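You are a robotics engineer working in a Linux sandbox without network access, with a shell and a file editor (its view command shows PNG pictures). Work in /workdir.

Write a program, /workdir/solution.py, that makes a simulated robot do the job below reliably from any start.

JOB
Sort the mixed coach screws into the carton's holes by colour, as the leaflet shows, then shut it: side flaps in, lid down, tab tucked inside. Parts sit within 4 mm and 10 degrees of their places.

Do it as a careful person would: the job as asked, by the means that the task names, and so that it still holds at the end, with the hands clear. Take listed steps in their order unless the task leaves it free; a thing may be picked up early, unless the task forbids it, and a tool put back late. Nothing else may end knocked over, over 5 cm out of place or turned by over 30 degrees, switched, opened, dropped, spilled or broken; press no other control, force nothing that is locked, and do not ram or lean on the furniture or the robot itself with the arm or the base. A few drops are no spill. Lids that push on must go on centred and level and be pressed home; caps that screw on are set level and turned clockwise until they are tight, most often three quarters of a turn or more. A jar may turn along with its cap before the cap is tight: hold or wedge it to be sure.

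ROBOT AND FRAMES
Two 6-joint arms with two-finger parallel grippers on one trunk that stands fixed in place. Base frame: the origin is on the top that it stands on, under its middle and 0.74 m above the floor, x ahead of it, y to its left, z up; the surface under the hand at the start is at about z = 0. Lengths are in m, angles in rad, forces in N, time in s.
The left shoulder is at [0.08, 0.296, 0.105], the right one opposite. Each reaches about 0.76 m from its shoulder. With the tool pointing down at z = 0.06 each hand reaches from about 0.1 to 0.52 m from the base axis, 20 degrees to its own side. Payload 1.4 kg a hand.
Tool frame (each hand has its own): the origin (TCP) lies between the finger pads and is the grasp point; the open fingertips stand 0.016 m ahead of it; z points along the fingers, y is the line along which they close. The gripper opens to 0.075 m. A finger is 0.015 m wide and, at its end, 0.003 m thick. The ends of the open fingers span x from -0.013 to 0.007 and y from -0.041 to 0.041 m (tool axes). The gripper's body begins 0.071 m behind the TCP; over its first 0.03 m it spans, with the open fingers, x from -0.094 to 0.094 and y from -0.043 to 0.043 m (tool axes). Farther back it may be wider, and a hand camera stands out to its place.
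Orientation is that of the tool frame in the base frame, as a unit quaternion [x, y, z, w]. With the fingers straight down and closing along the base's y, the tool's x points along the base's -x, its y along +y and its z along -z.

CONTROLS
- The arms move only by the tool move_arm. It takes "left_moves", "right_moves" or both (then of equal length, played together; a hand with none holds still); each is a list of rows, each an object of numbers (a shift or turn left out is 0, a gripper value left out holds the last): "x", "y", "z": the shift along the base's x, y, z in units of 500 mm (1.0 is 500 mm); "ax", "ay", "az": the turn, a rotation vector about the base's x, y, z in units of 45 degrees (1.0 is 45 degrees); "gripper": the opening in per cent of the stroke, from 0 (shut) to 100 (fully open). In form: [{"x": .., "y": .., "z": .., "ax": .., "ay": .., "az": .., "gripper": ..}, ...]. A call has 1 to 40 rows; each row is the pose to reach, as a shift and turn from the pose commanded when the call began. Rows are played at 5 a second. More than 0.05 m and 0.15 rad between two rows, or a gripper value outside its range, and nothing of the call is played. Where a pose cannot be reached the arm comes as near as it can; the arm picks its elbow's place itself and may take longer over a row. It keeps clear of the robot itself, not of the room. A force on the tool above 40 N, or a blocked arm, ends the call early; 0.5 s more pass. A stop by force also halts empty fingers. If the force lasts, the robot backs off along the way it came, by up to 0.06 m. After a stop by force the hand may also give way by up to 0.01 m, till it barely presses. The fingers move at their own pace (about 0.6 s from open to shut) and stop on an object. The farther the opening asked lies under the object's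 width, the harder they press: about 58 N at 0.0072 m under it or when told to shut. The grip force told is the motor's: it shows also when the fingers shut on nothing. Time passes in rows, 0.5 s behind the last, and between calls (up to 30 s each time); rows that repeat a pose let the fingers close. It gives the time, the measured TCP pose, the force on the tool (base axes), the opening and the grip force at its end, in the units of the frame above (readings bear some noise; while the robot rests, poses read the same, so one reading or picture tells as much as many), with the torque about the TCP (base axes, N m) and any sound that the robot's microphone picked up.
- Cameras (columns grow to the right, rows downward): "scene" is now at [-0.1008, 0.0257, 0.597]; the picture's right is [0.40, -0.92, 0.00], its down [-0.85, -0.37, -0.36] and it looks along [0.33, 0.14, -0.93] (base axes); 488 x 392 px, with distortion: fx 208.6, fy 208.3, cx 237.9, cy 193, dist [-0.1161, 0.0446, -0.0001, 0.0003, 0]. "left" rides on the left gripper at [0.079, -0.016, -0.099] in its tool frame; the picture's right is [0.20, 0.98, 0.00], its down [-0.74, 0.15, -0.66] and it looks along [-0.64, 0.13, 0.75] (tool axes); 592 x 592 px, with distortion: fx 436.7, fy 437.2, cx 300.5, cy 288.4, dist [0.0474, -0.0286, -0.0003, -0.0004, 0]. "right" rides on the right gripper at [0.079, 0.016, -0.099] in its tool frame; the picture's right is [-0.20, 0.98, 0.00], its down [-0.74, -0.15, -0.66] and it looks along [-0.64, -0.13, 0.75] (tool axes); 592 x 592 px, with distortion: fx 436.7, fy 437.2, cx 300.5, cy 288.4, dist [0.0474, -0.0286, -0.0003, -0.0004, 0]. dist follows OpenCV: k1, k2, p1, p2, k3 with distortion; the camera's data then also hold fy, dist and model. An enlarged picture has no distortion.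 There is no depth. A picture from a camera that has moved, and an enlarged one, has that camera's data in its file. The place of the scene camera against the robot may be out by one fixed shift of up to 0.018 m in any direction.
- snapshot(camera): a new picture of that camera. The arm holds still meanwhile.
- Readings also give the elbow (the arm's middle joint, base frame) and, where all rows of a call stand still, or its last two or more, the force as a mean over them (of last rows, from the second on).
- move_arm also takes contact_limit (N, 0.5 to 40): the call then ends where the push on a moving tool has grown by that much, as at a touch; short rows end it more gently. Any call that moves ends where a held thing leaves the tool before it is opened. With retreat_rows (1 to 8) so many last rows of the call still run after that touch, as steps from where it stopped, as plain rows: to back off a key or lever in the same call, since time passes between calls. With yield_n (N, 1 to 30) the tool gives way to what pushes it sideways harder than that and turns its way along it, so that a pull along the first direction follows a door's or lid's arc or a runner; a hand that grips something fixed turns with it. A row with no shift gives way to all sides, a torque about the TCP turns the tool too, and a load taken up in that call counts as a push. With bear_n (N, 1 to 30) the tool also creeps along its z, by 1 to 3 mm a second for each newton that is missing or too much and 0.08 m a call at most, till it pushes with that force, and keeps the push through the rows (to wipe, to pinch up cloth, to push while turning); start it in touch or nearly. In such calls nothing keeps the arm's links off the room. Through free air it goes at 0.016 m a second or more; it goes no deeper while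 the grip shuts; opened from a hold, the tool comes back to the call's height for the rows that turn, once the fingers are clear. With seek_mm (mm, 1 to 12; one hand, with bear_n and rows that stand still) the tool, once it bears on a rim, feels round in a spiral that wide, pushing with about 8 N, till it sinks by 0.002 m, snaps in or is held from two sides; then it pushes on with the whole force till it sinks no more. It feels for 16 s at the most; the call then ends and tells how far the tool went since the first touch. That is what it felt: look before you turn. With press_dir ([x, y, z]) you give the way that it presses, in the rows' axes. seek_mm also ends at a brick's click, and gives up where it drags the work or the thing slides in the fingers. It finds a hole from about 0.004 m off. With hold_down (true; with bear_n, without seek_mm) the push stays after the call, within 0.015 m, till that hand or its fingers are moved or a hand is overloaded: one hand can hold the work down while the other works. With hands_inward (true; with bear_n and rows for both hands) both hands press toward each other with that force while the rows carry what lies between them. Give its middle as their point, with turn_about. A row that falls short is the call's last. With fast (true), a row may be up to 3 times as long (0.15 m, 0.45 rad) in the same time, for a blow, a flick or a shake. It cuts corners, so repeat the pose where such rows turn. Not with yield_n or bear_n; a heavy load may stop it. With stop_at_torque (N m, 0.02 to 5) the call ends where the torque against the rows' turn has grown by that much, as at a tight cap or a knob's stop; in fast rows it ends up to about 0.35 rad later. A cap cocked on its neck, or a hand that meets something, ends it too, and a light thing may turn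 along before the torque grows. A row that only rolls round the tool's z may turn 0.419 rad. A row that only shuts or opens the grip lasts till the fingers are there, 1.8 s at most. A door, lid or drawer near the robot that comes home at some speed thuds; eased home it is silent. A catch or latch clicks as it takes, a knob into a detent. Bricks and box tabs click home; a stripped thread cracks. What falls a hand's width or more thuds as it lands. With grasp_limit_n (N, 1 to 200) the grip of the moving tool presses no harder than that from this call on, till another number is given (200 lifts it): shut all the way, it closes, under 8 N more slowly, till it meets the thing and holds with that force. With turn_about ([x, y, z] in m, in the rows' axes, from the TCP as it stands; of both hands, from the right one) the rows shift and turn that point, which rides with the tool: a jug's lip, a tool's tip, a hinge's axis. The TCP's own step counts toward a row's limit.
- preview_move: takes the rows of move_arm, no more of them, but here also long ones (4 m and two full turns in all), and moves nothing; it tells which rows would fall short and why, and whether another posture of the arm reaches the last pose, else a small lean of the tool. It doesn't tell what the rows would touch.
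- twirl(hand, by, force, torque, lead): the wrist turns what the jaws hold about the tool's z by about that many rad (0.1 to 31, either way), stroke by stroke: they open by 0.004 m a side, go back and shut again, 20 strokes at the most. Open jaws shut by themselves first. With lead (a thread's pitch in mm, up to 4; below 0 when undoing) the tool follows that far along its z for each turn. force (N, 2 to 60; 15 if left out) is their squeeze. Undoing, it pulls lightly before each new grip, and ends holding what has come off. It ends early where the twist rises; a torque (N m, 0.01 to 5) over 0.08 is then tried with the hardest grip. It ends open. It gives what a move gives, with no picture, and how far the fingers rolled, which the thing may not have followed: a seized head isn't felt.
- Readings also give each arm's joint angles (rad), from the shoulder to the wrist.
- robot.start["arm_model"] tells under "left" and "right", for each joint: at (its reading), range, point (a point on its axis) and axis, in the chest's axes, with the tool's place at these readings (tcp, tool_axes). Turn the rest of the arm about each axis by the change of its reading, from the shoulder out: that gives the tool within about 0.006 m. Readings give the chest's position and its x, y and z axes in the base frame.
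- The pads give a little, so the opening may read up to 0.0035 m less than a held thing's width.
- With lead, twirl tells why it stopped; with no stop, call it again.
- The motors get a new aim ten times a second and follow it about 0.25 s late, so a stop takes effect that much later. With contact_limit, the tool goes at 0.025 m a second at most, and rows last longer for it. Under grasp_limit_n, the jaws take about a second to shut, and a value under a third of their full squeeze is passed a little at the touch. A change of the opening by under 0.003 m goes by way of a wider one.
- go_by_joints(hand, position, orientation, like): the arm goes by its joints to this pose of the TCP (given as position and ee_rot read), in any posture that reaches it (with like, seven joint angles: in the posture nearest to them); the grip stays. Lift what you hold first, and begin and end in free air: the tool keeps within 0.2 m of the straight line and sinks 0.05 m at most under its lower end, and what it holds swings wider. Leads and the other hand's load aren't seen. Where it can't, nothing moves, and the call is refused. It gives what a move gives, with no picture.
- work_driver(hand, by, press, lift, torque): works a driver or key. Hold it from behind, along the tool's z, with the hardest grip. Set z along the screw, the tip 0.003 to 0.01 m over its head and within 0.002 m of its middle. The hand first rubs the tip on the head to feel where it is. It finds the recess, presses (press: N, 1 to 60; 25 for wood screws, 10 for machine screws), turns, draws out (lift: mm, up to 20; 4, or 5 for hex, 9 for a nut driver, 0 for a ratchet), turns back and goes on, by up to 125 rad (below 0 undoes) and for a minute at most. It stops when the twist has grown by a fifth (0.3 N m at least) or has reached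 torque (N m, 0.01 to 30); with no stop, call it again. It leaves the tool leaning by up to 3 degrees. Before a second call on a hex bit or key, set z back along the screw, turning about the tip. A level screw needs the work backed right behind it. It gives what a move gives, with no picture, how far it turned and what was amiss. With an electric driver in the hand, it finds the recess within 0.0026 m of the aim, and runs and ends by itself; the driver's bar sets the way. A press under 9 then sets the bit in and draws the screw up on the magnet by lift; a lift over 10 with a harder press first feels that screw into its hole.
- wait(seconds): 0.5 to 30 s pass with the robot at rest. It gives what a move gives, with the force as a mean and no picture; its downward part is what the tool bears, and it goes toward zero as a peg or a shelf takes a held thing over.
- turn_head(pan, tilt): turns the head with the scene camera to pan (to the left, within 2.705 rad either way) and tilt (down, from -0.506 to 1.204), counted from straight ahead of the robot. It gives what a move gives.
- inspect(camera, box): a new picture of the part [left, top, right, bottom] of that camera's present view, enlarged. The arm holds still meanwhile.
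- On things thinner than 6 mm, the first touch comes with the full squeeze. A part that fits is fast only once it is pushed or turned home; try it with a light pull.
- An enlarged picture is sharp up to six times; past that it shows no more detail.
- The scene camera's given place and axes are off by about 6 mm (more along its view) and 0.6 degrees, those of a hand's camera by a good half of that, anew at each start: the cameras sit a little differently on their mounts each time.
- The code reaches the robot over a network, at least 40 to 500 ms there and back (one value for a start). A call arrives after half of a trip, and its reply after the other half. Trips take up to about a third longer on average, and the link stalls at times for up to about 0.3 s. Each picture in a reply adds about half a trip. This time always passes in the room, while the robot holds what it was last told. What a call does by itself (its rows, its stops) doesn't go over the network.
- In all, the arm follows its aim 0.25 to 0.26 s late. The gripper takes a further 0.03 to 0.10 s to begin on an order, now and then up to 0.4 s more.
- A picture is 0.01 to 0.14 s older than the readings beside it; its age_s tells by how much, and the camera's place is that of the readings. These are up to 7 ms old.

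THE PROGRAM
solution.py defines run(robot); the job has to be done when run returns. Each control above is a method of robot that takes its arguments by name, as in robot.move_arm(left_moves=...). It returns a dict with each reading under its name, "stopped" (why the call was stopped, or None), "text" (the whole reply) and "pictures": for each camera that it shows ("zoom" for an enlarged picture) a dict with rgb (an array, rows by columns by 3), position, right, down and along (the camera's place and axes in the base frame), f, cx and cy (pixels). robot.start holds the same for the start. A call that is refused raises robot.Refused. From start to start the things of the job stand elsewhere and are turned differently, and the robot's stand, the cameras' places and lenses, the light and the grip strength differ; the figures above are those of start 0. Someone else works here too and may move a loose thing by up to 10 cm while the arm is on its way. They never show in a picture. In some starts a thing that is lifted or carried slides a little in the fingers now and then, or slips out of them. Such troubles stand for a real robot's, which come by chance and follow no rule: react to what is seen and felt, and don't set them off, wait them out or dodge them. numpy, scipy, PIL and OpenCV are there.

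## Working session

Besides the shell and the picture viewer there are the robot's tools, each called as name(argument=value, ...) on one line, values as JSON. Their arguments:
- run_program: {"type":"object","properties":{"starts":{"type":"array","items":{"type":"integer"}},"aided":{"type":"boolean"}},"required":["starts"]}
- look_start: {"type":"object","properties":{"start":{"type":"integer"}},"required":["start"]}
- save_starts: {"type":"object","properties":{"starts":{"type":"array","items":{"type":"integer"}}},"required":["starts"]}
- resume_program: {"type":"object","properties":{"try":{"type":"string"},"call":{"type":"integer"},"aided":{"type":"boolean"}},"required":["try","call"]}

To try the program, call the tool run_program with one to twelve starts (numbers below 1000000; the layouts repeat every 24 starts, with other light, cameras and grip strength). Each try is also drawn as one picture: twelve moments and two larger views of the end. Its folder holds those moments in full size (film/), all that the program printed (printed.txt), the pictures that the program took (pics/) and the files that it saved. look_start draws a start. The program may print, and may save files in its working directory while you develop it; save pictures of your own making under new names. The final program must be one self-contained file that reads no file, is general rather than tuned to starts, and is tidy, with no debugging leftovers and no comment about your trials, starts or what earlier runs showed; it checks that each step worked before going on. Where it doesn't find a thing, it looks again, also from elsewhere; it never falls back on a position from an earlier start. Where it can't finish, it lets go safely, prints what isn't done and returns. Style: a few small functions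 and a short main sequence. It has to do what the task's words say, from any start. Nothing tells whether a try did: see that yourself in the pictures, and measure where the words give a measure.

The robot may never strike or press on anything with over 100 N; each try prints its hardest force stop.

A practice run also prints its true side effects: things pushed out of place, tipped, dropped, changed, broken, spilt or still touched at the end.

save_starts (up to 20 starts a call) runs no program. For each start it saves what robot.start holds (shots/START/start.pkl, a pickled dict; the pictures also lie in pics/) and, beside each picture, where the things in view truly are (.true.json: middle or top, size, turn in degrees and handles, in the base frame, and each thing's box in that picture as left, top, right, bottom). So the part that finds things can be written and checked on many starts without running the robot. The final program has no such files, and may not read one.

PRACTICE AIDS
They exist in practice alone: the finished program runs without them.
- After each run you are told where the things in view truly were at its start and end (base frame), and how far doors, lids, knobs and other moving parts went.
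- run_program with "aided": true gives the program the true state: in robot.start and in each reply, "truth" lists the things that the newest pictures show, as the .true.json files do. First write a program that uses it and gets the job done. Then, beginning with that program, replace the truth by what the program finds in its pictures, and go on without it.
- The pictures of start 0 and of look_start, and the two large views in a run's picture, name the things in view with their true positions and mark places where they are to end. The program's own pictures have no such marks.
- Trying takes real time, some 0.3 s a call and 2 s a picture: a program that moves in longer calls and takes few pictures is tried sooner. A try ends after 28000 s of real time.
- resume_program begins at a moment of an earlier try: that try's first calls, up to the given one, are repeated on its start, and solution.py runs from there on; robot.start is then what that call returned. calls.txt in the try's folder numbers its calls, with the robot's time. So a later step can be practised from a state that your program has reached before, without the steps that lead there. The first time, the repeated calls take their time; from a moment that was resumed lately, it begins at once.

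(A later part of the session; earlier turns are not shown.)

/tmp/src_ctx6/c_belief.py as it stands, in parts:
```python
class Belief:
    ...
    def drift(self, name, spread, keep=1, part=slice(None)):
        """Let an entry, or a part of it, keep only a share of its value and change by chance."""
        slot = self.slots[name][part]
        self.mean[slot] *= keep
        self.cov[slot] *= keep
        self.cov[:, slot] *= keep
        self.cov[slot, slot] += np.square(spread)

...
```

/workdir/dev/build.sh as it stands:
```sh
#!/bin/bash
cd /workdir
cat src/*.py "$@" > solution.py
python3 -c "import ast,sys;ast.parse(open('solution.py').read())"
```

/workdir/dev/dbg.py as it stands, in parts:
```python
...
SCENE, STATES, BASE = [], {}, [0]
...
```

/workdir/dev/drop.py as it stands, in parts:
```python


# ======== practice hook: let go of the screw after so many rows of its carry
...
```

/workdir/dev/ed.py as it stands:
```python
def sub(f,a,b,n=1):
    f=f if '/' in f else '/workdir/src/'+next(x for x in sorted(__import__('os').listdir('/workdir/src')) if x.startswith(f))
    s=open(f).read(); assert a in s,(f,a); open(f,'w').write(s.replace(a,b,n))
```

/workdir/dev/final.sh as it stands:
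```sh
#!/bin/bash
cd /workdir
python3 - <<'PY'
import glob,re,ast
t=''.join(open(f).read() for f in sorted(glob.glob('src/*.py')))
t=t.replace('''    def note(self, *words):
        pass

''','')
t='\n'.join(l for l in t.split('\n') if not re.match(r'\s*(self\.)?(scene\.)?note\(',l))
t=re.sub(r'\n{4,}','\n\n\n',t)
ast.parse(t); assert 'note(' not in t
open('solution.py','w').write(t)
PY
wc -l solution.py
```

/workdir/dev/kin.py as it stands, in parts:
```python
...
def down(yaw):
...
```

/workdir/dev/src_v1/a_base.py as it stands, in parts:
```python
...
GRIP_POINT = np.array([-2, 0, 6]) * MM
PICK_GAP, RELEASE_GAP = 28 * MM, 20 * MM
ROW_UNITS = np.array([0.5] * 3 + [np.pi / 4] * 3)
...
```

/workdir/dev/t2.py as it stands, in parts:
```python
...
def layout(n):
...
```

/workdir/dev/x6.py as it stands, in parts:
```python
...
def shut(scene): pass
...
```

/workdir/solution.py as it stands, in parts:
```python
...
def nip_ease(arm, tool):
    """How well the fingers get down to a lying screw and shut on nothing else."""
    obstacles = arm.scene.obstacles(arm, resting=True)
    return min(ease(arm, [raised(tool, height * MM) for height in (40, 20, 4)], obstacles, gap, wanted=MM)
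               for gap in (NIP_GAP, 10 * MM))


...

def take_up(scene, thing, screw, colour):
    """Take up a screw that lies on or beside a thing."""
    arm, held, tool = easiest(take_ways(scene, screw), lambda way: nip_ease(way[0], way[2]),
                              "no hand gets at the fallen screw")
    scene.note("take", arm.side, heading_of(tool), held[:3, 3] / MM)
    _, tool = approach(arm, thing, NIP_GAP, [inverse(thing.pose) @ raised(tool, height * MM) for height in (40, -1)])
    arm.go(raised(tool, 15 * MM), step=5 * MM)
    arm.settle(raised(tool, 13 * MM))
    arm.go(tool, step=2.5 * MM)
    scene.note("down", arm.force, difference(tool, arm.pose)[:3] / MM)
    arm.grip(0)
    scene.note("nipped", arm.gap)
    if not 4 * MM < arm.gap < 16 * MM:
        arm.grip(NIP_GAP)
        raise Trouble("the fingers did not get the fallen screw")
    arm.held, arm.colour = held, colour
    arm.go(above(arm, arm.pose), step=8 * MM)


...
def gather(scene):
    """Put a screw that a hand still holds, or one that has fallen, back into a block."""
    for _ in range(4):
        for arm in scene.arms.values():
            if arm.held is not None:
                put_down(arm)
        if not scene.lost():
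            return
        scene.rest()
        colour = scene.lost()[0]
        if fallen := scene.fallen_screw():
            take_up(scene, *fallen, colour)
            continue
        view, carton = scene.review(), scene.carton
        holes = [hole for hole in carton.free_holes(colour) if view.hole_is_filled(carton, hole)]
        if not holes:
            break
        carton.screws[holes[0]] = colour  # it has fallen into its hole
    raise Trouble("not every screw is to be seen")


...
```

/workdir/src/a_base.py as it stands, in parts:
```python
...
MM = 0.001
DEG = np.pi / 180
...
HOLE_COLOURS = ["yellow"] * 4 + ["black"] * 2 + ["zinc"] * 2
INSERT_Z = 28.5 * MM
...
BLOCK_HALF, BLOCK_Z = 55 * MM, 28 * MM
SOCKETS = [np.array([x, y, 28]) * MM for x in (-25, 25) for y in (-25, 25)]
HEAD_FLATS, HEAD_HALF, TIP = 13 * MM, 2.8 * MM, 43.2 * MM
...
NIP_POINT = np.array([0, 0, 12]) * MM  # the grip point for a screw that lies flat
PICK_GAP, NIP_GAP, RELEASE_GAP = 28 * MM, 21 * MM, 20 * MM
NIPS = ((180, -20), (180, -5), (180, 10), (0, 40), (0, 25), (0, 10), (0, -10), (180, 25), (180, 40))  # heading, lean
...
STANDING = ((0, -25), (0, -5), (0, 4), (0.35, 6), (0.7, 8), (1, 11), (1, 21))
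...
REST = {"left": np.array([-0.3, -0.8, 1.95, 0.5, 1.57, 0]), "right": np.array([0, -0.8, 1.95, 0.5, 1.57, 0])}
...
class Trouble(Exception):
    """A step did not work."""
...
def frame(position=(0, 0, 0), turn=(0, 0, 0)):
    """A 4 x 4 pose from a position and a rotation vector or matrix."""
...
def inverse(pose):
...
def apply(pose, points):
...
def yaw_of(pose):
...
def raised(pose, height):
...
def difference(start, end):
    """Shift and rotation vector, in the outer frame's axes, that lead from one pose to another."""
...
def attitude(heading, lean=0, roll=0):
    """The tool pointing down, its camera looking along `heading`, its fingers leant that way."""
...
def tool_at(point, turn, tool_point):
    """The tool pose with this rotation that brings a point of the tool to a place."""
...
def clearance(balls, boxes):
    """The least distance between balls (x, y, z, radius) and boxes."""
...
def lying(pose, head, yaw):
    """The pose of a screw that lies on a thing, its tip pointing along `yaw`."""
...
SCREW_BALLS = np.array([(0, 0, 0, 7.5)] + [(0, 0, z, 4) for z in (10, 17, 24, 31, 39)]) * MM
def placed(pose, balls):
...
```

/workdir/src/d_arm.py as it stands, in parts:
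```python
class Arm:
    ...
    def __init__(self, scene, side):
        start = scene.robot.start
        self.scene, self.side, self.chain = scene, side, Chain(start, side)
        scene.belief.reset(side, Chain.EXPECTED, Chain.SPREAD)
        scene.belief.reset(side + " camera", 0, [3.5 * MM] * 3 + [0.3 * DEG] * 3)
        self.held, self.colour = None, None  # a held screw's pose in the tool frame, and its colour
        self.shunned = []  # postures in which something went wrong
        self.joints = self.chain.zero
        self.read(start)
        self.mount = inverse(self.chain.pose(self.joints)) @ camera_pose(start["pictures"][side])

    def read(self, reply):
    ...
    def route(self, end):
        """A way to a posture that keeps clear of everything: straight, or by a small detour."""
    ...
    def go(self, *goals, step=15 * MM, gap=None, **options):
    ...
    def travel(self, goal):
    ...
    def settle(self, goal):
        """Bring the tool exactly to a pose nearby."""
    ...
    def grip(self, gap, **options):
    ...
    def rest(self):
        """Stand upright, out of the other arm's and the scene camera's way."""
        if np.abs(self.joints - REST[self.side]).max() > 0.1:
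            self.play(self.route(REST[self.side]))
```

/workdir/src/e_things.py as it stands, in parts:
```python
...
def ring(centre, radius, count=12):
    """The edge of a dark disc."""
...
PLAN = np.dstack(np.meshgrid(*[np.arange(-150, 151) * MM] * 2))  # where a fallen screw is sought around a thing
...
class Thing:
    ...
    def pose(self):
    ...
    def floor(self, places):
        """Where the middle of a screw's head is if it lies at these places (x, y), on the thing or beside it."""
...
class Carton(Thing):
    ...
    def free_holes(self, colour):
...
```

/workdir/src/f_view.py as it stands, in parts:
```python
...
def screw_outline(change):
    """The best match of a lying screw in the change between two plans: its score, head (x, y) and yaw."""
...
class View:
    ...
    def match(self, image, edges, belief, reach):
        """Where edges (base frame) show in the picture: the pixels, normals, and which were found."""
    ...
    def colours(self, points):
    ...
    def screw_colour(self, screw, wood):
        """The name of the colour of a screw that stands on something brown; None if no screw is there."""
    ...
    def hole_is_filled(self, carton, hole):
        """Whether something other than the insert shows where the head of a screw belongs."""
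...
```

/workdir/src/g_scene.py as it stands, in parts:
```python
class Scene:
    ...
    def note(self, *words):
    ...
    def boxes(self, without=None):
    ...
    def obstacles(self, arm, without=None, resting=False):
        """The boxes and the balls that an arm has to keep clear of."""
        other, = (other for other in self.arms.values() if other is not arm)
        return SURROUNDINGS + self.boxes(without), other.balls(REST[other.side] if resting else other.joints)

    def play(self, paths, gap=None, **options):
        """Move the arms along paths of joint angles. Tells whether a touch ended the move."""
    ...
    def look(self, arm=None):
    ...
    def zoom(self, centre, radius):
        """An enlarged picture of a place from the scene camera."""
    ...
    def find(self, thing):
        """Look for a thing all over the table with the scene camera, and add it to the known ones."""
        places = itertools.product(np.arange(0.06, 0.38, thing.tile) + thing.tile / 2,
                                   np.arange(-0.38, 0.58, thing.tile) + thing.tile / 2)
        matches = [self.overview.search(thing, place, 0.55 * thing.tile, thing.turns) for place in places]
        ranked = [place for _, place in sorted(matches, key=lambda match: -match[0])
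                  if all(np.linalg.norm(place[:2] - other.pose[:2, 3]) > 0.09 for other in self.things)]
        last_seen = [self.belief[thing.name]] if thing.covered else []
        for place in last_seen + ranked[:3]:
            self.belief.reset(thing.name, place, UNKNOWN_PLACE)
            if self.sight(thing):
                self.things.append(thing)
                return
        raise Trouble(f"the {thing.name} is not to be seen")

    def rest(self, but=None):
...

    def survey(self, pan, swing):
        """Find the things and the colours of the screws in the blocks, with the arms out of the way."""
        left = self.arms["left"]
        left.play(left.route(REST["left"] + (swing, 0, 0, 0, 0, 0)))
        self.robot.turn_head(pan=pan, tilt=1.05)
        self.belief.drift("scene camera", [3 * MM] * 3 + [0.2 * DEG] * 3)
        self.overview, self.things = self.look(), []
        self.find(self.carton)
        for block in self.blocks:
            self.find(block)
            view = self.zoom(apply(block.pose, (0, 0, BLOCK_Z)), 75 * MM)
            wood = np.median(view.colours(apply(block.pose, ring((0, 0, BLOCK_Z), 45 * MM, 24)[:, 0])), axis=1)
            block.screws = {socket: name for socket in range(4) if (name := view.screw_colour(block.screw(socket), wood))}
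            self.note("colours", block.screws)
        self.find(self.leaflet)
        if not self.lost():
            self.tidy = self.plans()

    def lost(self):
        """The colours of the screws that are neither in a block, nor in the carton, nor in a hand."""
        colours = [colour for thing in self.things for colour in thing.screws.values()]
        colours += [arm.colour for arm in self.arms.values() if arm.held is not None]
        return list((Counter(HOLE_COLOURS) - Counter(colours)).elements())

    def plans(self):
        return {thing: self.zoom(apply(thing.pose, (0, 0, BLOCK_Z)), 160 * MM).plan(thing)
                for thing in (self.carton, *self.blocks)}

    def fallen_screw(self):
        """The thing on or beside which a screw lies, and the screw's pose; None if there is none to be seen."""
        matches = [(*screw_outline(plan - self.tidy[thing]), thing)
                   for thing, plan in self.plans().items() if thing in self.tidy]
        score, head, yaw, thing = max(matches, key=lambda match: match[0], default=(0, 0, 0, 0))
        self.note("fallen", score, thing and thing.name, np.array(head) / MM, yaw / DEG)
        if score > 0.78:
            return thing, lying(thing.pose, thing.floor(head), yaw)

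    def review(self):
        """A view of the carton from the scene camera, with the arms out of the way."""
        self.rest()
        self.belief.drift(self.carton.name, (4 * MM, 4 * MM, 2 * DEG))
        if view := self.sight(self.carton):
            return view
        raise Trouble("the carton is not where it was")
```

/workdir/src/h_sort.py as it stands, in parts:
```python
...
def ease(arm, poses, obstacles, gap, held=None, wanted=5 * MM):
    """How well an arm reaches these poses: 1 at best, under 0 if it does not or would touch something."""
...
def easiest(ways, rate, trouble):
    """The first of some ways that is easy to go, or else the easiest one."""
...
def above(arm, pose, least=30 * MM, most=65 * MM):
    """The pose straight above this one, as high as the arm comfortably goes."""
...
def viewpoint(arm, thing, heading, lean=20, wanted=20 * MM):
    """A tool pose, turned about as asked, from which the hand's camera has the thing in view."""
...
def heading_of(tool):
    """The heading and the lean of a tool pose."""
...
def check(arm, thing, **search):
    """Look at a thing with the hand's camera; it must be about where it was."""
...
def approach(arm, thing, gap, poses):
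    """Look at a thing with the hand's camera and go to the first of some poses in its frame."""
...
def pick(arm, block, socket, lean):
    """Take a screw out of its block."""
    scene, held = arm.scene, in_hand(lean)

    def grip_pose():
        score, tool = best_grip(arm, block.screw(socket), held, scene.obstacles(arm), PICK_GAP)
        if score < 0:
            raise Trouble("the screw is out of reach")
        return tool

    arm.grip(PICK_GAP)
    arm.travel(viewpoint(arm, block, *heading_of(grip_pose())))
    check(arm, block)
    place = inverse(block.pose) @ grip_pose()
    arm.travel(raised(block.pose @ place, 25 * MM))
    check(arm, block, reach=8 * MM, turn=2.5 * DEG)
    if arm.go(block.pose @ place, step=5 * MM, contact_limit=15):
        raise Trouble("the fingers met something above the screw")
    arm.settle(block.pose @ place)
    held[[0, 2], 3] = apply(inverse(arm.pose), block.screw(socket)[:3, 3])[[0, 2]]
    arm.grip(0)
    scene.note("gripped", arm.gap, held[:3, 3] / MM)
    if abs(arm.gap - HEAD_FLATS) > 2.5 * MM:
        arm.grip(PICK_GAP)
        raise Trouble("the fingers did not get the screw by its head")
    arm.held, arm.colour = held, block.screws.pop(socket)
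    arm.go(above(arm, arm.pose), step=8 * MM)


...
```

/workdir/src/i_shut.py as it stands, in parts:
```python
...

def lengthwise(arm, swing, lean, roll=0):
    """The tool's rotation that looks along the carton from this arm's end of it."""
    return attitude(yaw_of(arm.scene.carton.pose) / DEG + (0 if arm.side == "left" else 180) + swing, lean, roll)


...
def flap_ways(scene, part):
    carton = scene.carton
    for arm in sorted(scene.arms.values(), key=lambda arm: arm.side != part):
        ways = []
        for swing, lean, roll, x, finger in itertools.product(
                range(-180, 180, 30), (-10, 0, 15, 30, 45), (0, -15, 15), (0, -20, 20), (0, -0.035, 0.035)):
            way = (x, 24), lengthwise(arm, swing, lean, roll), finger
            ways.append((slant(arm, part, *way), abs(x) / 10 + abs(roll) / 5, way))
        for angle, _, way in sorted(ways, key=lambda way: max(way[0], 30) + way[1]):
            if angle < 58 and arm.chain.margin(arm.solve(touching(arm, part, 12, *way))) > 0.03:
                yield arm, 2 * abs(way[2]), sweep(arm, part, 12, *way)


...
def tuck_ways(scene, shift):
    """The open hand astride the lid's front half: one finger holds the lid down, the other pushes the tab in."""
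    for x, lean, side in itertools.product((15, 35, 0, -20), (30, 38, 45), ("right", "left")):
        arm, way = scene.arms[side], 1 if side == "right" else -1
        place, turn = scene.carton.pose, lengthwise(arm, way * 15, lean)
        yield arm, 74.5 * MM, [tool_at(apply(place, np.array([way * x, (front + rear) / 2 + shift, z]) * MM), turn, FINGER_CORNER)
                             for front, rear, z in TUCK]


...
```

View /tmp/a.png

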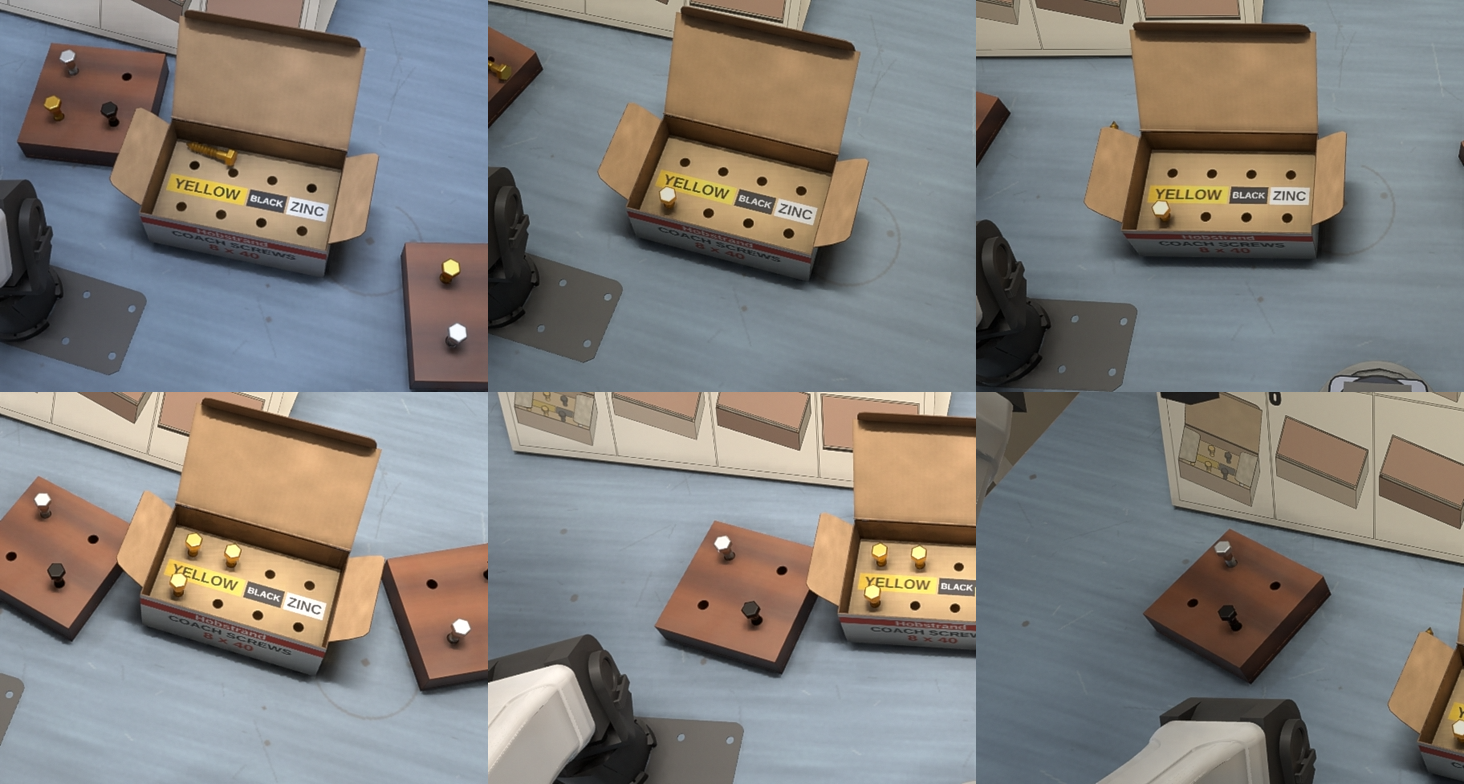

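```bash
cd /workdir
cat > src/j_fallen.py <<'EOF'


# ---------------------------------------------------------------- fallen screws

def best_match(changes):
    """Of some things' changed plans, the thing by which a screw lies and that screw's pose; or None."""
    matches = [(*screw_outline(change), thing) for thing, change in changes]
    score, head, yaw, thing = max(matches, key=lambda match: match[0], default=(0, 0, 0, None))
    thing and thing.belief and SCENE[0].note("fallen", score, thing.name, head / MM, yaw / DEG)
    return (thing, lying(thing.pose, thing.floor(head), yaw)) if score > 0.78 else None


def peep(scene):
    """Plans of the bare table beside the carton from the hands' cameras, which see under the flaps."""
    carton = scene.carton
    for arm in scene.arms.values():
        scene.rest(but=arm)
        arm.travel(viewpoint(arm, carton, lengthwise(arm), lean=32))
        x, _, z = np.moveaxis(apply(carton.pose, carton.floor(PLAN)), 2, 0)
        yield carton, np.where((x > 0.1) & (z < INSERT_Z), check(arm, carton).plan(carton), np.nan)


def take_ways(scene, screw):
    """Grips on a lying screw, by its head if possible. Fingers that come askew turn it straight as they shut."""
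    for (depth, gap), roll, swing, (back, lean), arm in itertools.product(
            ((0, 20), (24, 15), (32, 15)), (0, 15, -15), (0, 22, -22), NIPS, scene.arms.values()):
        nip = frame(NIP_POINT, attitude(back, lean).T) @ lying(np.eye(4), (0, 0, 0), 0)
        turn = Rotation.from_euler("xz", (swing, roll), degrees=True).as_matrix()
        tool = screw @ frame((0, 0, depth * MM), turn) @ inverse(nip)
        poses = [tool @ frame((0, 0, -way * MM)) for way in (55, 30, 15, 4)]
        yield arm, gap * MM, poses, nip @ frame((0, 0, -depth * MM))


def take_ease(way):
    """How well the fingers get at a lying screw and shut on nothing else."""
    arm, gap, poses, _ = way
    return min(ease(arm, poses, arm.scene.obstacles(arm, resting=True), gap * share, wanted=MM) for share in (1, 0.5))


def take_up(thing, screw, colour):
    """Take up a screw that lies on or beside a thing. Gives the arm that holds it."""
    arm, gap, poses, held = easiest(take_ways(SCENE[0], screw), take_ease, "no hand gets at the fallen screw")
    arm.scene.note("take", arm.side, heading_of(poses[-1]), poses[-1][2, 1], held[:3, 3] / MM)
    far, _, near, close = approach(arm, thing, gap, [inverse(thing.pose) @ pose for pose in poses])
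    if arm.go(near, step=5 * MM, contact_limit=15):
        raise Trouble("the fingers met something above the fallen screw")
    arm.settle(near)
    arm.go(close @ frame((0, 0, 5.5 * MM)), step=2.5 * MM)
    arm.scene.note("down", arm.force, difference(close @ frame((0, 0, 4 * MM)), arm.pose)[:3] / MM)
    arm.grip(0)
    arm.scene.note("nipped", arm.gap)
    if not 4 * MM < arm.gap < 16 * MM:
        arm.grip(gap)
        raise Trouble("the fingers did not get the fallen screw")
    arm.held, arm.colour = held, colour
    arm.go(far, step=5 * MM)
    return arm


def stand_ways(arm):
    """The tip of the held screw into the mouth of a free socket, then its head over it and down."""
    head, shank = arm.held[:3, 3], arm.held[:3, 2]
    leans = sorted(range(-15, 56, 10), key=lambda lean: attitude(0, lean)[2] @ shank)
    for lean, heading, block, socket in itertools.product(leans, range(-135, 136, 30), arm.scene.blocks, range(4)):
        turn = attitude(heading, lean)
        if socket not in block.screws and turn[2] @ shank < -0.65 and arm.gap > 10 * MM:
            axes = [turn @ shank * (1 - share) + (0, 0, -share) for share, _ in STANDING]
            heads = [apply(block.pose, SOCKETS[socket]) - axis / np.linalg.norm(axis) * (TIP - depth * MM)
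                     for axis, (_, depth) in zip(axes, STANDING)]
            yield block, socket, [tool_at(place, turn, head) for place in heads]


def lay_ways(arm):
    """The held screw flat on the middle of a block, pointing so that it can be taken by its head."""
    for block, yaw in itertools.product(arm.scene.blocks, np.arange(4) * np.pi / 2):
        screw = lying(block.pose, block.floor(np.zeros(2)), yaw)
        if max(map(take_ease, itertools.islice(take_ways(arm.scene, screw), 6))) > 0:
            yield block, None, [raised(screw, height * MM) @ inverse(arm.held) for height in (35, 12, 2)]


def put_down(arm):
    """Stand the held screw in a socket, or else lay it down ready for that."""
    def rate(way):
        obstacles, poses = arm.scene.obstacles(arm, resting=True), way[2]
        return min(ease(arm, poses[:1], obstacles, RELEASE_GAP, arm.held, MM),
                   ease(arm, [raised(pose, 2 * MM) for pose in poses], obstacles, RELEASE_GAP, wanted=MM))

    block, socket, poses = easiest(itertools.chain(stand_ways(arm), lay_ways(arm)), rate, "no block is in reach")
    arm.scene.note("put", block.name, socket, heading_of(poses[0]), (poses[0] @ arm.held)[:3, 2])
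    poses = approach(arm, block, None, [inverse(block.pose) @ pose for pose in poses])
    arm.settle(poses[1])
    arm.grip(0, grasp_limit_n=4)  # so that the head can swivel between the fingers
    arm.scene.note("loose", arm.gap)
    arm.go(*poses[2:], step=2.5 * MM)
    arm.scene.note("stood", arm.gap, arm.force)
    arm.held = None
    arm.grip(RELEASE_GAP, grasp_limit_n=200)
    arm.go(above(arm, arm.pose))


def gather(scene):
    """Account for all the screws. One that a hand still holds, or that has fallen, goes back into a block."""
    for arm in scene.arms.values():
        if arm.held is not None:
            put_down(arm)
    for _ in range(4):
        scene.rest()
        fallen = scene.lost() and best_match(scene.changes())
        if not fallen:
            scene.count()
        if not scene.lost():
            return
        fallen = fallen or scene.tidy and best_match(peep(scene))
        if not fallen:
            break
        put_down(take_up(*fallen, scene.lost()[0]))
    raise Trouble("not every screw is to be seen")
EOF
python3 - <<'EOF'
exec(open('/workdir/dev/ed.py').read())
sub('a','PICK_GAP, NIP_GAP, RELEASE_GAP = 28 * MM, 21 * MM, 20 * MM','PICK_GAP, RELEASE_GAP = 28 * MM, 20 * MM')
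s=open('/workdir/src/g_scene.py').read()
a=s.index('    def survey(');b=s.index('    def review(')
s=s[:a]+'''    def survey(self, pan, swing):
        """Find the things, with the arms out of the way."""
        left = self.arms["left"]
        left.stance = REST["left"] + (swing, 0, 0, 0, 0, 0)
        left.rest()
        self.robot.turn_head(pan=pan, tilt=1.05)
        self.belief.drift("scene camera", [3 * MM] * 3 + [0.2 * DEG] * 3)
        self.overview, self.things = self.look(), []
        for thing in (self.carton, *self.blocks, self.leaflet):
            self.find(thing)

    def lost(self):
        """The colours of the screws that are not known to stand in a block or in the carton."""
        standing = Counter(colour for thing in (self.carton, *self.blocks) for colour in thing.screws.values())
        return list((Counter(HOLE_COLOURS) - standing).elements())

    def count(self):
        """See which screws stand in the blocks, and whether a lost one has dropped into its hole."""
        for block in self.blocks:
            view = self.zoom(apply(block.pose, (0, 0, BLOCK_Z)), 75 * MM)
            wood = np.median(view.colours(apply(block.pose, ring((0, 0, BLOCK_Z), 45 * MM, 24)[:, 0])), axis=1)
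            block.screws = {socket: name for socket in range(4) if (name := view.screw_colour(block.screw(socket), wood))}
            self.note("colours", block.screws)
        for colour in self.lost() if self.tidy else ():
            view = self.review()
            filled = [hole for hole in self.carton.free_holes(colour) if view.hole_is_filled(self.carton, hole)]
            self.carton.screws.update(dict.fromkeys(filled[:1], colour))
        if not self.tidy and not self.lost():
            self.tidy = {thing: self.plan(thing) for thing in (self.carton, *self.blocks)}

    def plan(self, thing):
        return self.zoom(apply(thing.pose, (0, 0, BLOCK_Z)), 160 * MM).plan(thing)

    def changes(self):
        return [(thing, self.plan(thing) - before) for thing, before in self.tidy.items()]

'''+s[b:]
open('/workdir/src/g_scene.py','w').write(s)
sub('g','last_seen = [self.belief[thing.name]] if thing.covered else []\n        for place in last_seen + ranked[:3]:','''XX''')
s=open('/workdir/src/g_scene.py').read()
a=s.index('        ranked = [place');b=s.index('XX')+2
s=s[:a]+'''        last_seen = [self.belief[thing.name]] if thing.name in self.belief.slots else []
        ranked = [place for place in last_seen + [place for _, place in sorted(matches, key=lambda match: -match[0])]
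                  if all(np.linalg.norm(place[:2] - other.pose[:2, 3]) > 0.09 for other in self.things)]
        for place in ranked[:4]:'''+s[b:]
open('/workdir/src/g_scene.py','w').write(s)
sub('d','''        if np.abs(self.joints - REST[self.side]).max() > 0.1:
            self.play(self.route(REST[self.side]))''','''        if np.abs(self.joints - self.stance).max() > 0.1:
            self.play(self.route(self.stance))''')
sub('d','''        self.joints = self.chain.zero
''','''        self.joints, self.stance = self.chain.zero, REST[side]
''')
sub('g','REST[other.side] if resting','other.stance if resting')
sub('i','''def lengthwise(arm, swing, lean, roll=0):
    """The tool's rotation that looks along the carton from this arm's end of it."""
    return attitude(yaw_of(arm.scene.carton.pose) / DEG + (0 if arm.side == "left" else 180) + swing, lean, roll)
''','''def lengthwise(arm):
    """The heading along the carton from this arm's end of it."""
    return yaw_of(arm.scene.carton.pose) / DEG + (0 if arm.side == "left" else 180)
''')
sub('i','lengthwise(arm, swing, lean, roll)','attitude(lengthwise(arm) + swing, lean, roll)',9)
sub('i','lengthwise(arm, way * 15, lean)','attitude(lengthwise(arm) + way * 15, lean)')
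sub('h','''    if abs(arm.gap - HEAD_FLATS) > 2.5 * MM:''','''    colour = block.screws.pop(socket)
    if abs(arm.gap - HEAD_FLATS) > 2.5 * MM:''')
sub('h','held, block.screws.pop(socket)','held, colour')
EOF
cat > dev/t19.py <<'EOF'
# coverage of take_ways on random lying screws
exec(open('dev/t2.py').read().split("if __name__")[0])
rng=np.random.default_rng(0);res={'in':[],'out':[]}
for n in range(0,24,2):
    s=layout(n);SCENE=[s]
    for i in range(8):
        k=rng.integers(0,8);s.carton.screws={h:'y' for h in range(k)};kind='in' if i%2 else 'out'
        while True:
            head=rng.uniform((-75,-45),(75,45))*MM if kind=='in' else rng.uniform((-160,-70),(160,90))*MM
            if kind=='out' and (np.abs(head)<s.carton.half).all():continue
            screw=lying(s.carton.pose,s.carton.floor(head),rng.uniform(0,6.28))
            if clearance(placed(screw,SCREW_BALLS*(1,1,1,0.65)),s.boxes())>0:break
        t0=time.time()
        try:w=easiest(take_ways(s,screw),take_ease,'');r='h' if abs(w[3][0,3])<.005 else 's'
        except Trouble:r='-'
        res[kind].append(r)
        if r=='-':print(n,kind,k,(head/MM).round(),round(np.arctan2(*(s.carton.pose[:3,:3].T@screw[:3,2])[1::-1])/DEG),'%.0fs'%(time.time()-t0),end=' | ')
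print();print({k:Counter(v) for k,v in res.items()})
EOF
timeout 550 python3 dev/t19.py
```

```text
0 in 6 [  6. -18.] 152 10s | 0 out 3 [-120.   37.] -127 9s | 0 in 7 [-28.  -1.] -40 12s | 2 in 7 [-62.  30.] -77 12s | 4 out 7 [-30.  76.] 15 10s | 4 in 7 [69. 38.] -91 10s | 8 out 5 [121. -56.] -105 8s | 10 in 6 [-11.   8.] 44 11s | 10 out 2 [59. 62.] -37 8s | 10 in 7 [-9.  8.] 46 10s | 10 in 5 [-45.   1.] 9 10s | 12 in 5 [-7. -9.] 84 10s | 12 in 6 [-11.  -9.] 73 10s | 14 out 2 [-125.   30.] 149 12s | 14 out 4 [-87.  41.] -110 13s | 14 out 6 [110.  38.] 133 11s | 16 in 6 [-63.  34.] -21 17s | 18 out 1 [22. 74.] 161 12s | 18 in 5 [-34.  16.] -156 14s | 18 out 3 [-57.  78.] 170 12s | 20 out 4 [ 80. -44.] -112 10s | 20 out 3 [-100.  -19.] 136 12s | 
{'in': Counter({'h': 28, '-': 11, 's': 9}), 'out': Counter({'h': 24, 's': 13, '-': 11})}
```

```bash
cd /workdir; python3 - <<'EOF'
exec(open('/workdir/dev/ed.py').read())
sub('j','''    return min(ease(arm, poses, arm.scene.obstacles(arm, resting=True), gap * share, wanted=MM) for share in (1, 0.5))''',
'''    obstacles = arm.scene.obstacles(arm, resting=True)
    return min(ease(arm, poses, obstacles, gap * share, wanted=2 * MM) for share in (0.85, 0.4))''')
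sub('j','def take_up(thing','def take_up(scene, thing')
sub('j','take_ways(SCENE[0]','take_ways(scene')
sub('j','take_up(*fallen','take_up(scene, *fallen')
sub('j','thing and thing.belief and SCENE[0].note("fallen", score, thing.name, head / MM, yaw / DEG)','SCENE[0].note("fallen", score, thing and thing.name, head / MM, yaw / DEG)')
sub('/workdir/dev/final.sh',r"(self\.)?(scene\.)?note",r"(self\.|arm\.|SCENE\[0\]\.)?(scene\.)?note")
EOF
cat >> dev/x6.py <<'EOF'
_gather, FAILS = gather, []
def gather(scene):
    if len(FAILS) >= 3: raise SystemError('enough')
    try: _gather(scene); FAILS.clear()
    except Trouble: FAILS.append(1); raise
EOF
dev/build.sh dev/dbg.py dev/drop.py dev/x6.py && echo ok
```

```text
ok
```

run_program(starts=[75,76,77,78], aided=true)

```text
start 75: the program ran to its end; ended at 506 s after 203 calls; force stops 0; side effects: none; picture: runs/043_start75/film.png
truly, at the start (base frame, m): coach screw carton middle [0.19, 0.147, 0.028], turned -85.0 degrees; yellow coach screw middle [0.217, 0.332, 0.029], turned -80.0 degrees; yellow coach screw middle [0.275, 0.292, 0.029], turned -80.0 degrees; yellow coach screw middle [0.135, -0.086, 0.029], turned -74.0 degrees; yellow coach screw middle [0.169, -0.024, 0.029], turned -74.0 degrees; black coach screw middle [0.226, 0.283, 0.029], turned -80.0 degrees; black coach screw middle [0.183, -0.072, 0.029], turned -74.0 degrees; zinc coach screw middle [0.267, 0.341, 0.029], turned -80.0 degrees; zinc coach screw middle [0.121, -0.038, 0.029], turned -74.0 degrees; screw block middle [0.246, 0.312, 0.014], turned -80.0 degrees; leaflet middle [0.424, 0.346, 0.133], turned -91.0 degrees; coach screw carton tab middle [0.286, 0.155, 0.132], turned to 36.0 degrees (shut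 5.0, open 100.0); left coach screw carton flap middle [0.183, 0.233, 0.069], turned to 132.0 degrees (shut 0.0, open 200.0); coach screw carton lid middle [0.262, 0.153, 0.092], turned to 128.0 degrees (shut 0.0, open 200.0); right coach screw carton flap middle [0.197, 0.06, 0.068], turned to 138.0 degrees (shut 0.0, open 200.0); screw block middle [0.152, -0.055, 0.014], turned -74.0 degrees
truly, at the end (base frame, m): coach screw carton middle [0.217, 0.176, 0.028], turned -80.0 degrees; yellow coach screw middle [0.217, 0.333, 0.029], turned -80.0 degrees; yellow coach screw middle [0.172, -0.051, 0.033], turned 109.0 degrees; yellow coach screw middle [0.135, -0.087, 0.029], turned -74.0 degrees; yellow coach screw middle [0.169, -0.024, 0.029], turned -74.0 degrees; black coach screw middle [0.183, -0.072, 0.029], turned -74.0 degrees; zinc coach screw middle [0.267, 0.342, 0.029], turned -80.0 degrees; zinc coach screw middle [0.12, -0.038, 0.029], turned -74.0 degrees; coach screw carton tab middle [0.314, 0.193, 0.13], turned to 36.0 degrees (shut 5.0, open 100.0); leaflet middle [0.424, 0.346, 0.133], turned -91.0 degrees; coach screw carton lid middle [0.289, 0.188, 0.09], turned to 130.2 degrees (shut 0.0, open 200.0); left coach screw carton flap middle [0.202, 0.261, 0.069], turned to 132.1 degrees (shut 0.0, open 200.0); screw block middle [0.246, 0.313, 0.014], turned -80.0 degrees; right coach screw carton flap middle [0.231, 0.09, 0.068], turned to 138.1 degrees (shut 0.0, open 200.0)
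truly, parts that move: coach screw carton tab turns from 5 (shut) to 100 (open) degrees: 36 at the start, 36 to 36 on the way, 36 at the end; left coach screw carton flap turns from 0 (shut) to 200 (open) degrees: 132 at the start, 132 to 132.1 on the way, 132.1 at the end; coach screw carton lid turns from 0 (shut) to 200 (open) degrees: 128 at the start, 128 to 130.2 on the way, 130.2 at the end; right coach screw carton flap turns from 0 (shut) to 200 (open) degrees: 138 at the start, 138 to 138.1 on the way, 138.1 at the end
Looking things over again: let go for practice.
Looking things over again: the fingers did not get the fallen screw.
Looking things over again: the fingers did not get the fallen screw.
Looking things over again: not every screw is to be seen.
 line 1542, in run
    try: _run(rec)
         ~~~~^^^^^
  File "solution.py", line 1460, in run
    gather(scene)
    ~~~~~~^^^^^^^
  File "solution.py", line 1584, in gather
    if len(FAILS) >= 3: raise SystemError('enough')
                        ^^^^^^^^^^^^^^^^^^^^^^^^^^^
SystemError: enough

start 76: the program ran to its end; ended at 751 s after 369 calls; force stops 0; side effects: none; picture: runs/043_start76/film.png
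truly, at the start (base frame, m): coach screw carton middle [0.183, 0.137, 0.028], turned -88.0 degrees; yellow coach screw middle [0.249, 0.397, 0.029], turned -104.0 degrees; yellow coach screw middle [0.21, -0.168, 0.029], turned -64.0 degrees; yellow coach screw middle [0.233, -0.101, 0.029], turned -64.0 degrees; black coach screw middle [0.255, -0.146, 0.029], turned -64.0 degrees; zinc coach screw middle [0.261, 0.446, 0.029], turned -104.0 degrees; zinc coach screw middle [0.188, -0.123, 0.029], turned -64.0 degrees; leaflet middle [0.43, 0.351, 0.133], turned -87.0 degrees; left coach screw carton flap middle [0.179, 0.223, 0.069], turned to 132.0 degrees (shut 0.0, open 200.0); coach screw carton tab middle [0.279, 0.141, 0.132], turned to 36.0 degrees (shut 5.0, open 100.0); coach screw carton lid middle [0.255, 0.14, 0.092], turned to 128.0 degrees (shut 0.0, open 200.0); screw block middle [0.231, 0.427, 0.014], turned -104.0 degrees; screw block middle [0.221, -0.134, 0.014], turned -64.0 degrees; right coach screw carton flap middle [0.186, 0.05, 0.068], turned to 138.0 degrees (shut 0.0, open 200.0)
truly, at the end (base frame, m): coach screw carton middle [0.183, 0.137, 0.028], turned -88.0 degrees; yellow coach screw middle [0.212, 0.457, 0.029], turned -104.0 degrees; yellow coach screw middle [0.233, -0.155, 0.033], turned 29.0 degrees; yellow coach screw middle [0.209, -0.168, 0.029], turned -63.0 degrees; yellow coach screw middle [0.232, -0.101, 0.029], turned -63.0 degrees; black coach screw middle [0.2, 0.409, 0.029], turned -104.0 degrees; black coach screw middle [0.254, -0.146, 0.029], turned -63.0 degrees; zinc coach screw middle [0.261, 0.445, 0.029], turned -104.0 degrees; zinc coach screw middle [0.186, -0.123, 0.029], turned -61.0 degrees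; leaflet middle [0.43, 0.351, 0.133], turned -87.0 degrees; coach screw carton tab middle [0.279, 0.14, 0.132], turned to 36.0 degrees (shut 5.0, open 100.0); left coach screw carton flap middle [0.18, 0.223, 0.069], turned to 132.0 degrees (shut 0.0, open 200.0); screw block middle [0.231, 0.427, 0.014], turned -104.0 degrees; coach screw carton lid middle [0.255, 0.139, 0.091], turned to 128.1 degrees (shut 0.0, open 200.0); screw block middle [0.221, -0.135, 0.014], turned -63.0 degrees
truly, parts that move: left coach screw carton flap turns from 0 (shut) to 200 (open) degrees: 132 at the start, 132 to 132 on the way, 132 at the end; coach screw carton tab turns from 5 (shut) to 100 (open) degrees: 36 at the start, 36 to 36 on the way, 36 at the end; coach screw carton lid turns from 0 (shut) to 200 (open) degrees: 128 at the start, 128 to 128.1 on the way, 128.1 at the end; right coach screw carton flap turns from 0 (shut) to 200 (open) degrees: 138 at the start, 138 to 138 on the way, 138 at the end
Looking things over again: let go for practice.
Looking things over again: not every screw is to be seen.
Looking things over again: not every screw is to be seen.
Looking things over again: not every screw is to be seen.
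 line 1542, in run
    try: _run(rec)
         ~~~~^^^^^
  File "solution.py", line 1460, in run
    gather(scene)
    ~~~~~~^^^^^^^
  File "solution.py", line 1584, in gather
    if len(FAILS) >= 3: raise SystemError('enough')
                        ^^^^^^^^^^^^^^^^^^^^^^^^^^^
SystemError: enough

start 77: the program ran to its end; ended at 472 s after 180 calls; force stops 0; side effects: none; picture: runs/043_start77/film.png
truly, at the start (base frame, m): coach screw carton middle [0.215, 0.052, 0.028], turned -90.0 degrees; yellow coach screw middle [0.186, 0.249, 0.029], turned -104.0 degrees; yellow coach screw middle [0.246, -0.164, 0.029], turned -63.0 degrees; yellow coach screw middle [0.267, -0.096, 0.029], turned -63.0 degrees; black coach screw middle [0.175, 0.2, 0.029], turned -104.0 degrees; black coach screw middle [0.29, -0.141, 0.029], turned -63.0 degrees; zinc coach screw middle [0.235, 0.237, 0.029], turned -104.0 degrees; zinc coach screw middle [0.223, -0.12, 0.029], turned -63.0 degrees; leaflet middle [0.435, 0.271, 0.133], turned -94.0 degrees; screw block middle [0.205, 0.219, 0.014], turned -104.0 degrees; left coach screw carton flap middle [0.216, 0.138, 0.069], turned to 132.0 degrees (shut 0.0, open 200.0); screw block middle [0.257, -0.13, 0.014], turned -63.0 degrees; coach screw carton tab middle [0.311, 0.051, 0.132], turned to 36.0 degrees (shut 5.0, open 100.0); coach screw carton lid middle [0.287, 0.051, 0.092], turned to 128.0 degrees (shut 0.0, open 200.0); right coach screw carton flap middle [0.214, -0.036, 0.068], turned to 138.0 degrees (shut 0.0, open 200.0)
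truly, at the end (base frame, m): coach screw carton middle [0.216, 0.052, 0.028], turned -91.0 degrees; yellow coach screw middle [0.196, 0.103, 0.027], turned -91.0 degrees; yellow coach screw middle [0.236, 0.103, 0.027], turned -150.0 degrees; yellow coach screw middle [0.236, 0.069, 0.027], turned -31.0 degrees; black coach screw middle [0.174, 0.2, 0.029], turned -103.0 degrees; black coach screw middle [0.29, -0.141, 0.029], turned -63.0 degrees; zinc coach screw middle [0.235, 0.237, 0.029], turned -103.0 degrees; zinc coach screw middle [0.223, -0.12, 0.029], turned -63.0 degrees; leaflet middle [0.435, 0.271, 0.133], turned -94.0 degrees; left coach screw carton flap middle [0.217, 0.138, 0.069], turned to 132.0 degrees (shut 0.0, open 200.0); screw block middle [0.256, -0.13, 0.014], turned -63.0 degrees; coach screw carton tab middle [0.312, 0.051, 0.132], turned to 36.0 degrees (shut 5.0, open 100.0); screw block middle [0.205, 0.219, 0.014], turned -103.0 degrees; right coach screw carton flap middle [0.215, -0.036, 0.068], turned to 138.0 degrees (shut 0.0, open 200.0); coach screw carton lid middle [0.288, 0.051, 0.091], turned to 128.1 degrees (shut 0.0, open 200.0)
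truly, parts that move: left coach screw carton flap turns from 0 (shut) to 200 (open) degrees: 132 at the start, 132 to 132 on the way, 132 at the end; coach screw carton tab turns from 5 (shut) to 100 (open) degrees: 36 at the start, 36 to 36 on the way, 36 at the end; coach screw carton lid turns from 0 (shut) to 200 (open) degrees: 128 at the start, 128 to 128.1 on the way, 128.1 at the end; right coach screw carton flap turns from 0 (shut) to 200 (open) degrees: 138 at the start, 138 to 138 on the way, 138 at the end
Looking things over again: let go for practice.
Looking things over again: no hand gets at the fallen screw.
Looking things over again: the carton is not where it was.
Looking things over again: the fingers did not get the fallen screw.
 line 1542, in run
    try: _run(rec)
         ~~~~^^^^^
  File "solution.py", line 1460, in run
    gather(scene)
    ~~~~~~^^^^^^^
  File "solution.py", line 1584, in gather
    if len(FAILS) >= 3: raise SystemError('enough')
                        ^^^^^^^^^^^^^^^^^^^^^^^^^^^
SystemError: enough

start 78: the program ran to its end; ended at 242 s after 86 calls; force stops 0; side effects: none; picture: runs/043_start78/film.png
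truly, at the start (base frame, m): coach screw carton middle [0.205, 0.175, 0.028], turned -119.0 degrees; yellow coach screw middle [0.245, 0.343, 0.029], turned -120.0 degrees; yellow coach screw middle [0.117, -0.045, 0.029], turned -112.0 degrees; yellow coach screw middle [0.182, -0.017, 0.029], turned -112.0 degrees; black coach screw middle [0.163, -0.064, 0.029], turned -112.0 degrees; zinc coach screw middle [0.27, 0.386, 0.029], turned -120.0 degrees; zinc coach screw middle [0.135, 0.001, 0.029], turned -112.0 degrees; left coach screw carton flap middle [0.246, 0.251, 0.069], turned to 132.0 degrees (shut 0.0, open 200.0); screw block middle [0.236, 0.377, 0.014], turned -120.0 degrees; coach screw carton lid middle [0.268, 0.14, 0.092], turned to 128.0 degrees (shut 0.0, open 200.0); coach screw carton tab middle [0.289, 0.129, 0.132], turned to 36.0 degrees (shut 5.0, open 100.0); leaflet middle [0.431, 0.458, 0.133], turned -90.0 degrees; right coach screw carton flap middle [0.162, 0.099, 0.068], turned to 138.0 degrees (shut 0.0, open 200.0); screw block middle [0.149, -0.031, 0.014], turned -112.0 degrees
truly, at the end (base frame, m): coach screw carton middle [0.205, 0.175, 0.028], turned -119.0 degrees; yellow coach screw middle [0.227, 0.411, 0.029], turned -120.0 degrees; yellow coach screw middle [0.283, 0.286, 0.005], turned 26.0 degrees; yellow coach screw middle [0.117, -0.045, 0.029], turned -112.0 degrees; yellow coach screw middle [0.182, -0.017, 0.029], turned -112.0 degrees; black coach screw middle [0.202, 0.368, 0.029], turned -120.0 degrees; black coach screw middle [0.163, -0.064, 0.029], turned -112.0 degrees; zinc coach screw middle [0.27, 0.386, 0.029], turned -120.0 degrees; zinc coach screw middle [0.135, 0.001, 0.029], turned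 -112.0 degrees; leaflet middle [0.431, 0.458, 0.133], turned -90.0 degrees; left coach screw carton flap middle [0.246, 0.251, 0.069], turned to 132.0 degrees (shut 0.0, open 200.0); coach screw carton tab middle [0.289, 0.129, 0.132], turned to 36.0 degrees (shut 5.0, open 100.0); screw block middle [0.236, 0.377, 0.014], turned -120.0 degrees; coach screw carton lid middle [0.268, 0.14, 0.092], turned to 128.0 degrees (shut 0.0, open 200.0); right coach screw carton flap middle [0.162, 0.099, 0.068], turned to 138.0 degrees (shut 0.0, open 200.0)
truly, parts that move: left coach screw carton flap turns from 0 (shut) to 200 (open) degrees: 132 at the start, 132 to 132 on the way, 132 at the end; coach screw carton lid turns from 0 (shut) to 200 (open) degrees: 128 at the start, 128 to 128 on the way, 128 at the end; coach screw carton tab turns from 5 (shut) to 100 (open) degrees: 36 at the start, 36 to 36 on the way, 36 at the end; right coach screw carton flap turns from 0 (shut) to 200 (open) degrees: 138 at the start, 138 to 138 on the way, 138 at the end
Looking things over again: let go for practice.
Looking things over again: no hand gets at the fallen screw.
Looking things over again: no hand gets at the fallen screw.
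Looking things over again: no hand gets at the fallen screw.
 line 1542, in run
    try: _run(rec)
         ~~~~^^^^^
  File "solution.py", line 1460, in run
    gather(scene)
    ~~~~~~^^^^^^^
  File "solution.py", line 1584, in gather
    if len(FAILS) >= 3: raise SystemError('enough')
                        ^^^^^^^^^^^^^^^^^^^^^^^^^^^
SystemError: enough
```

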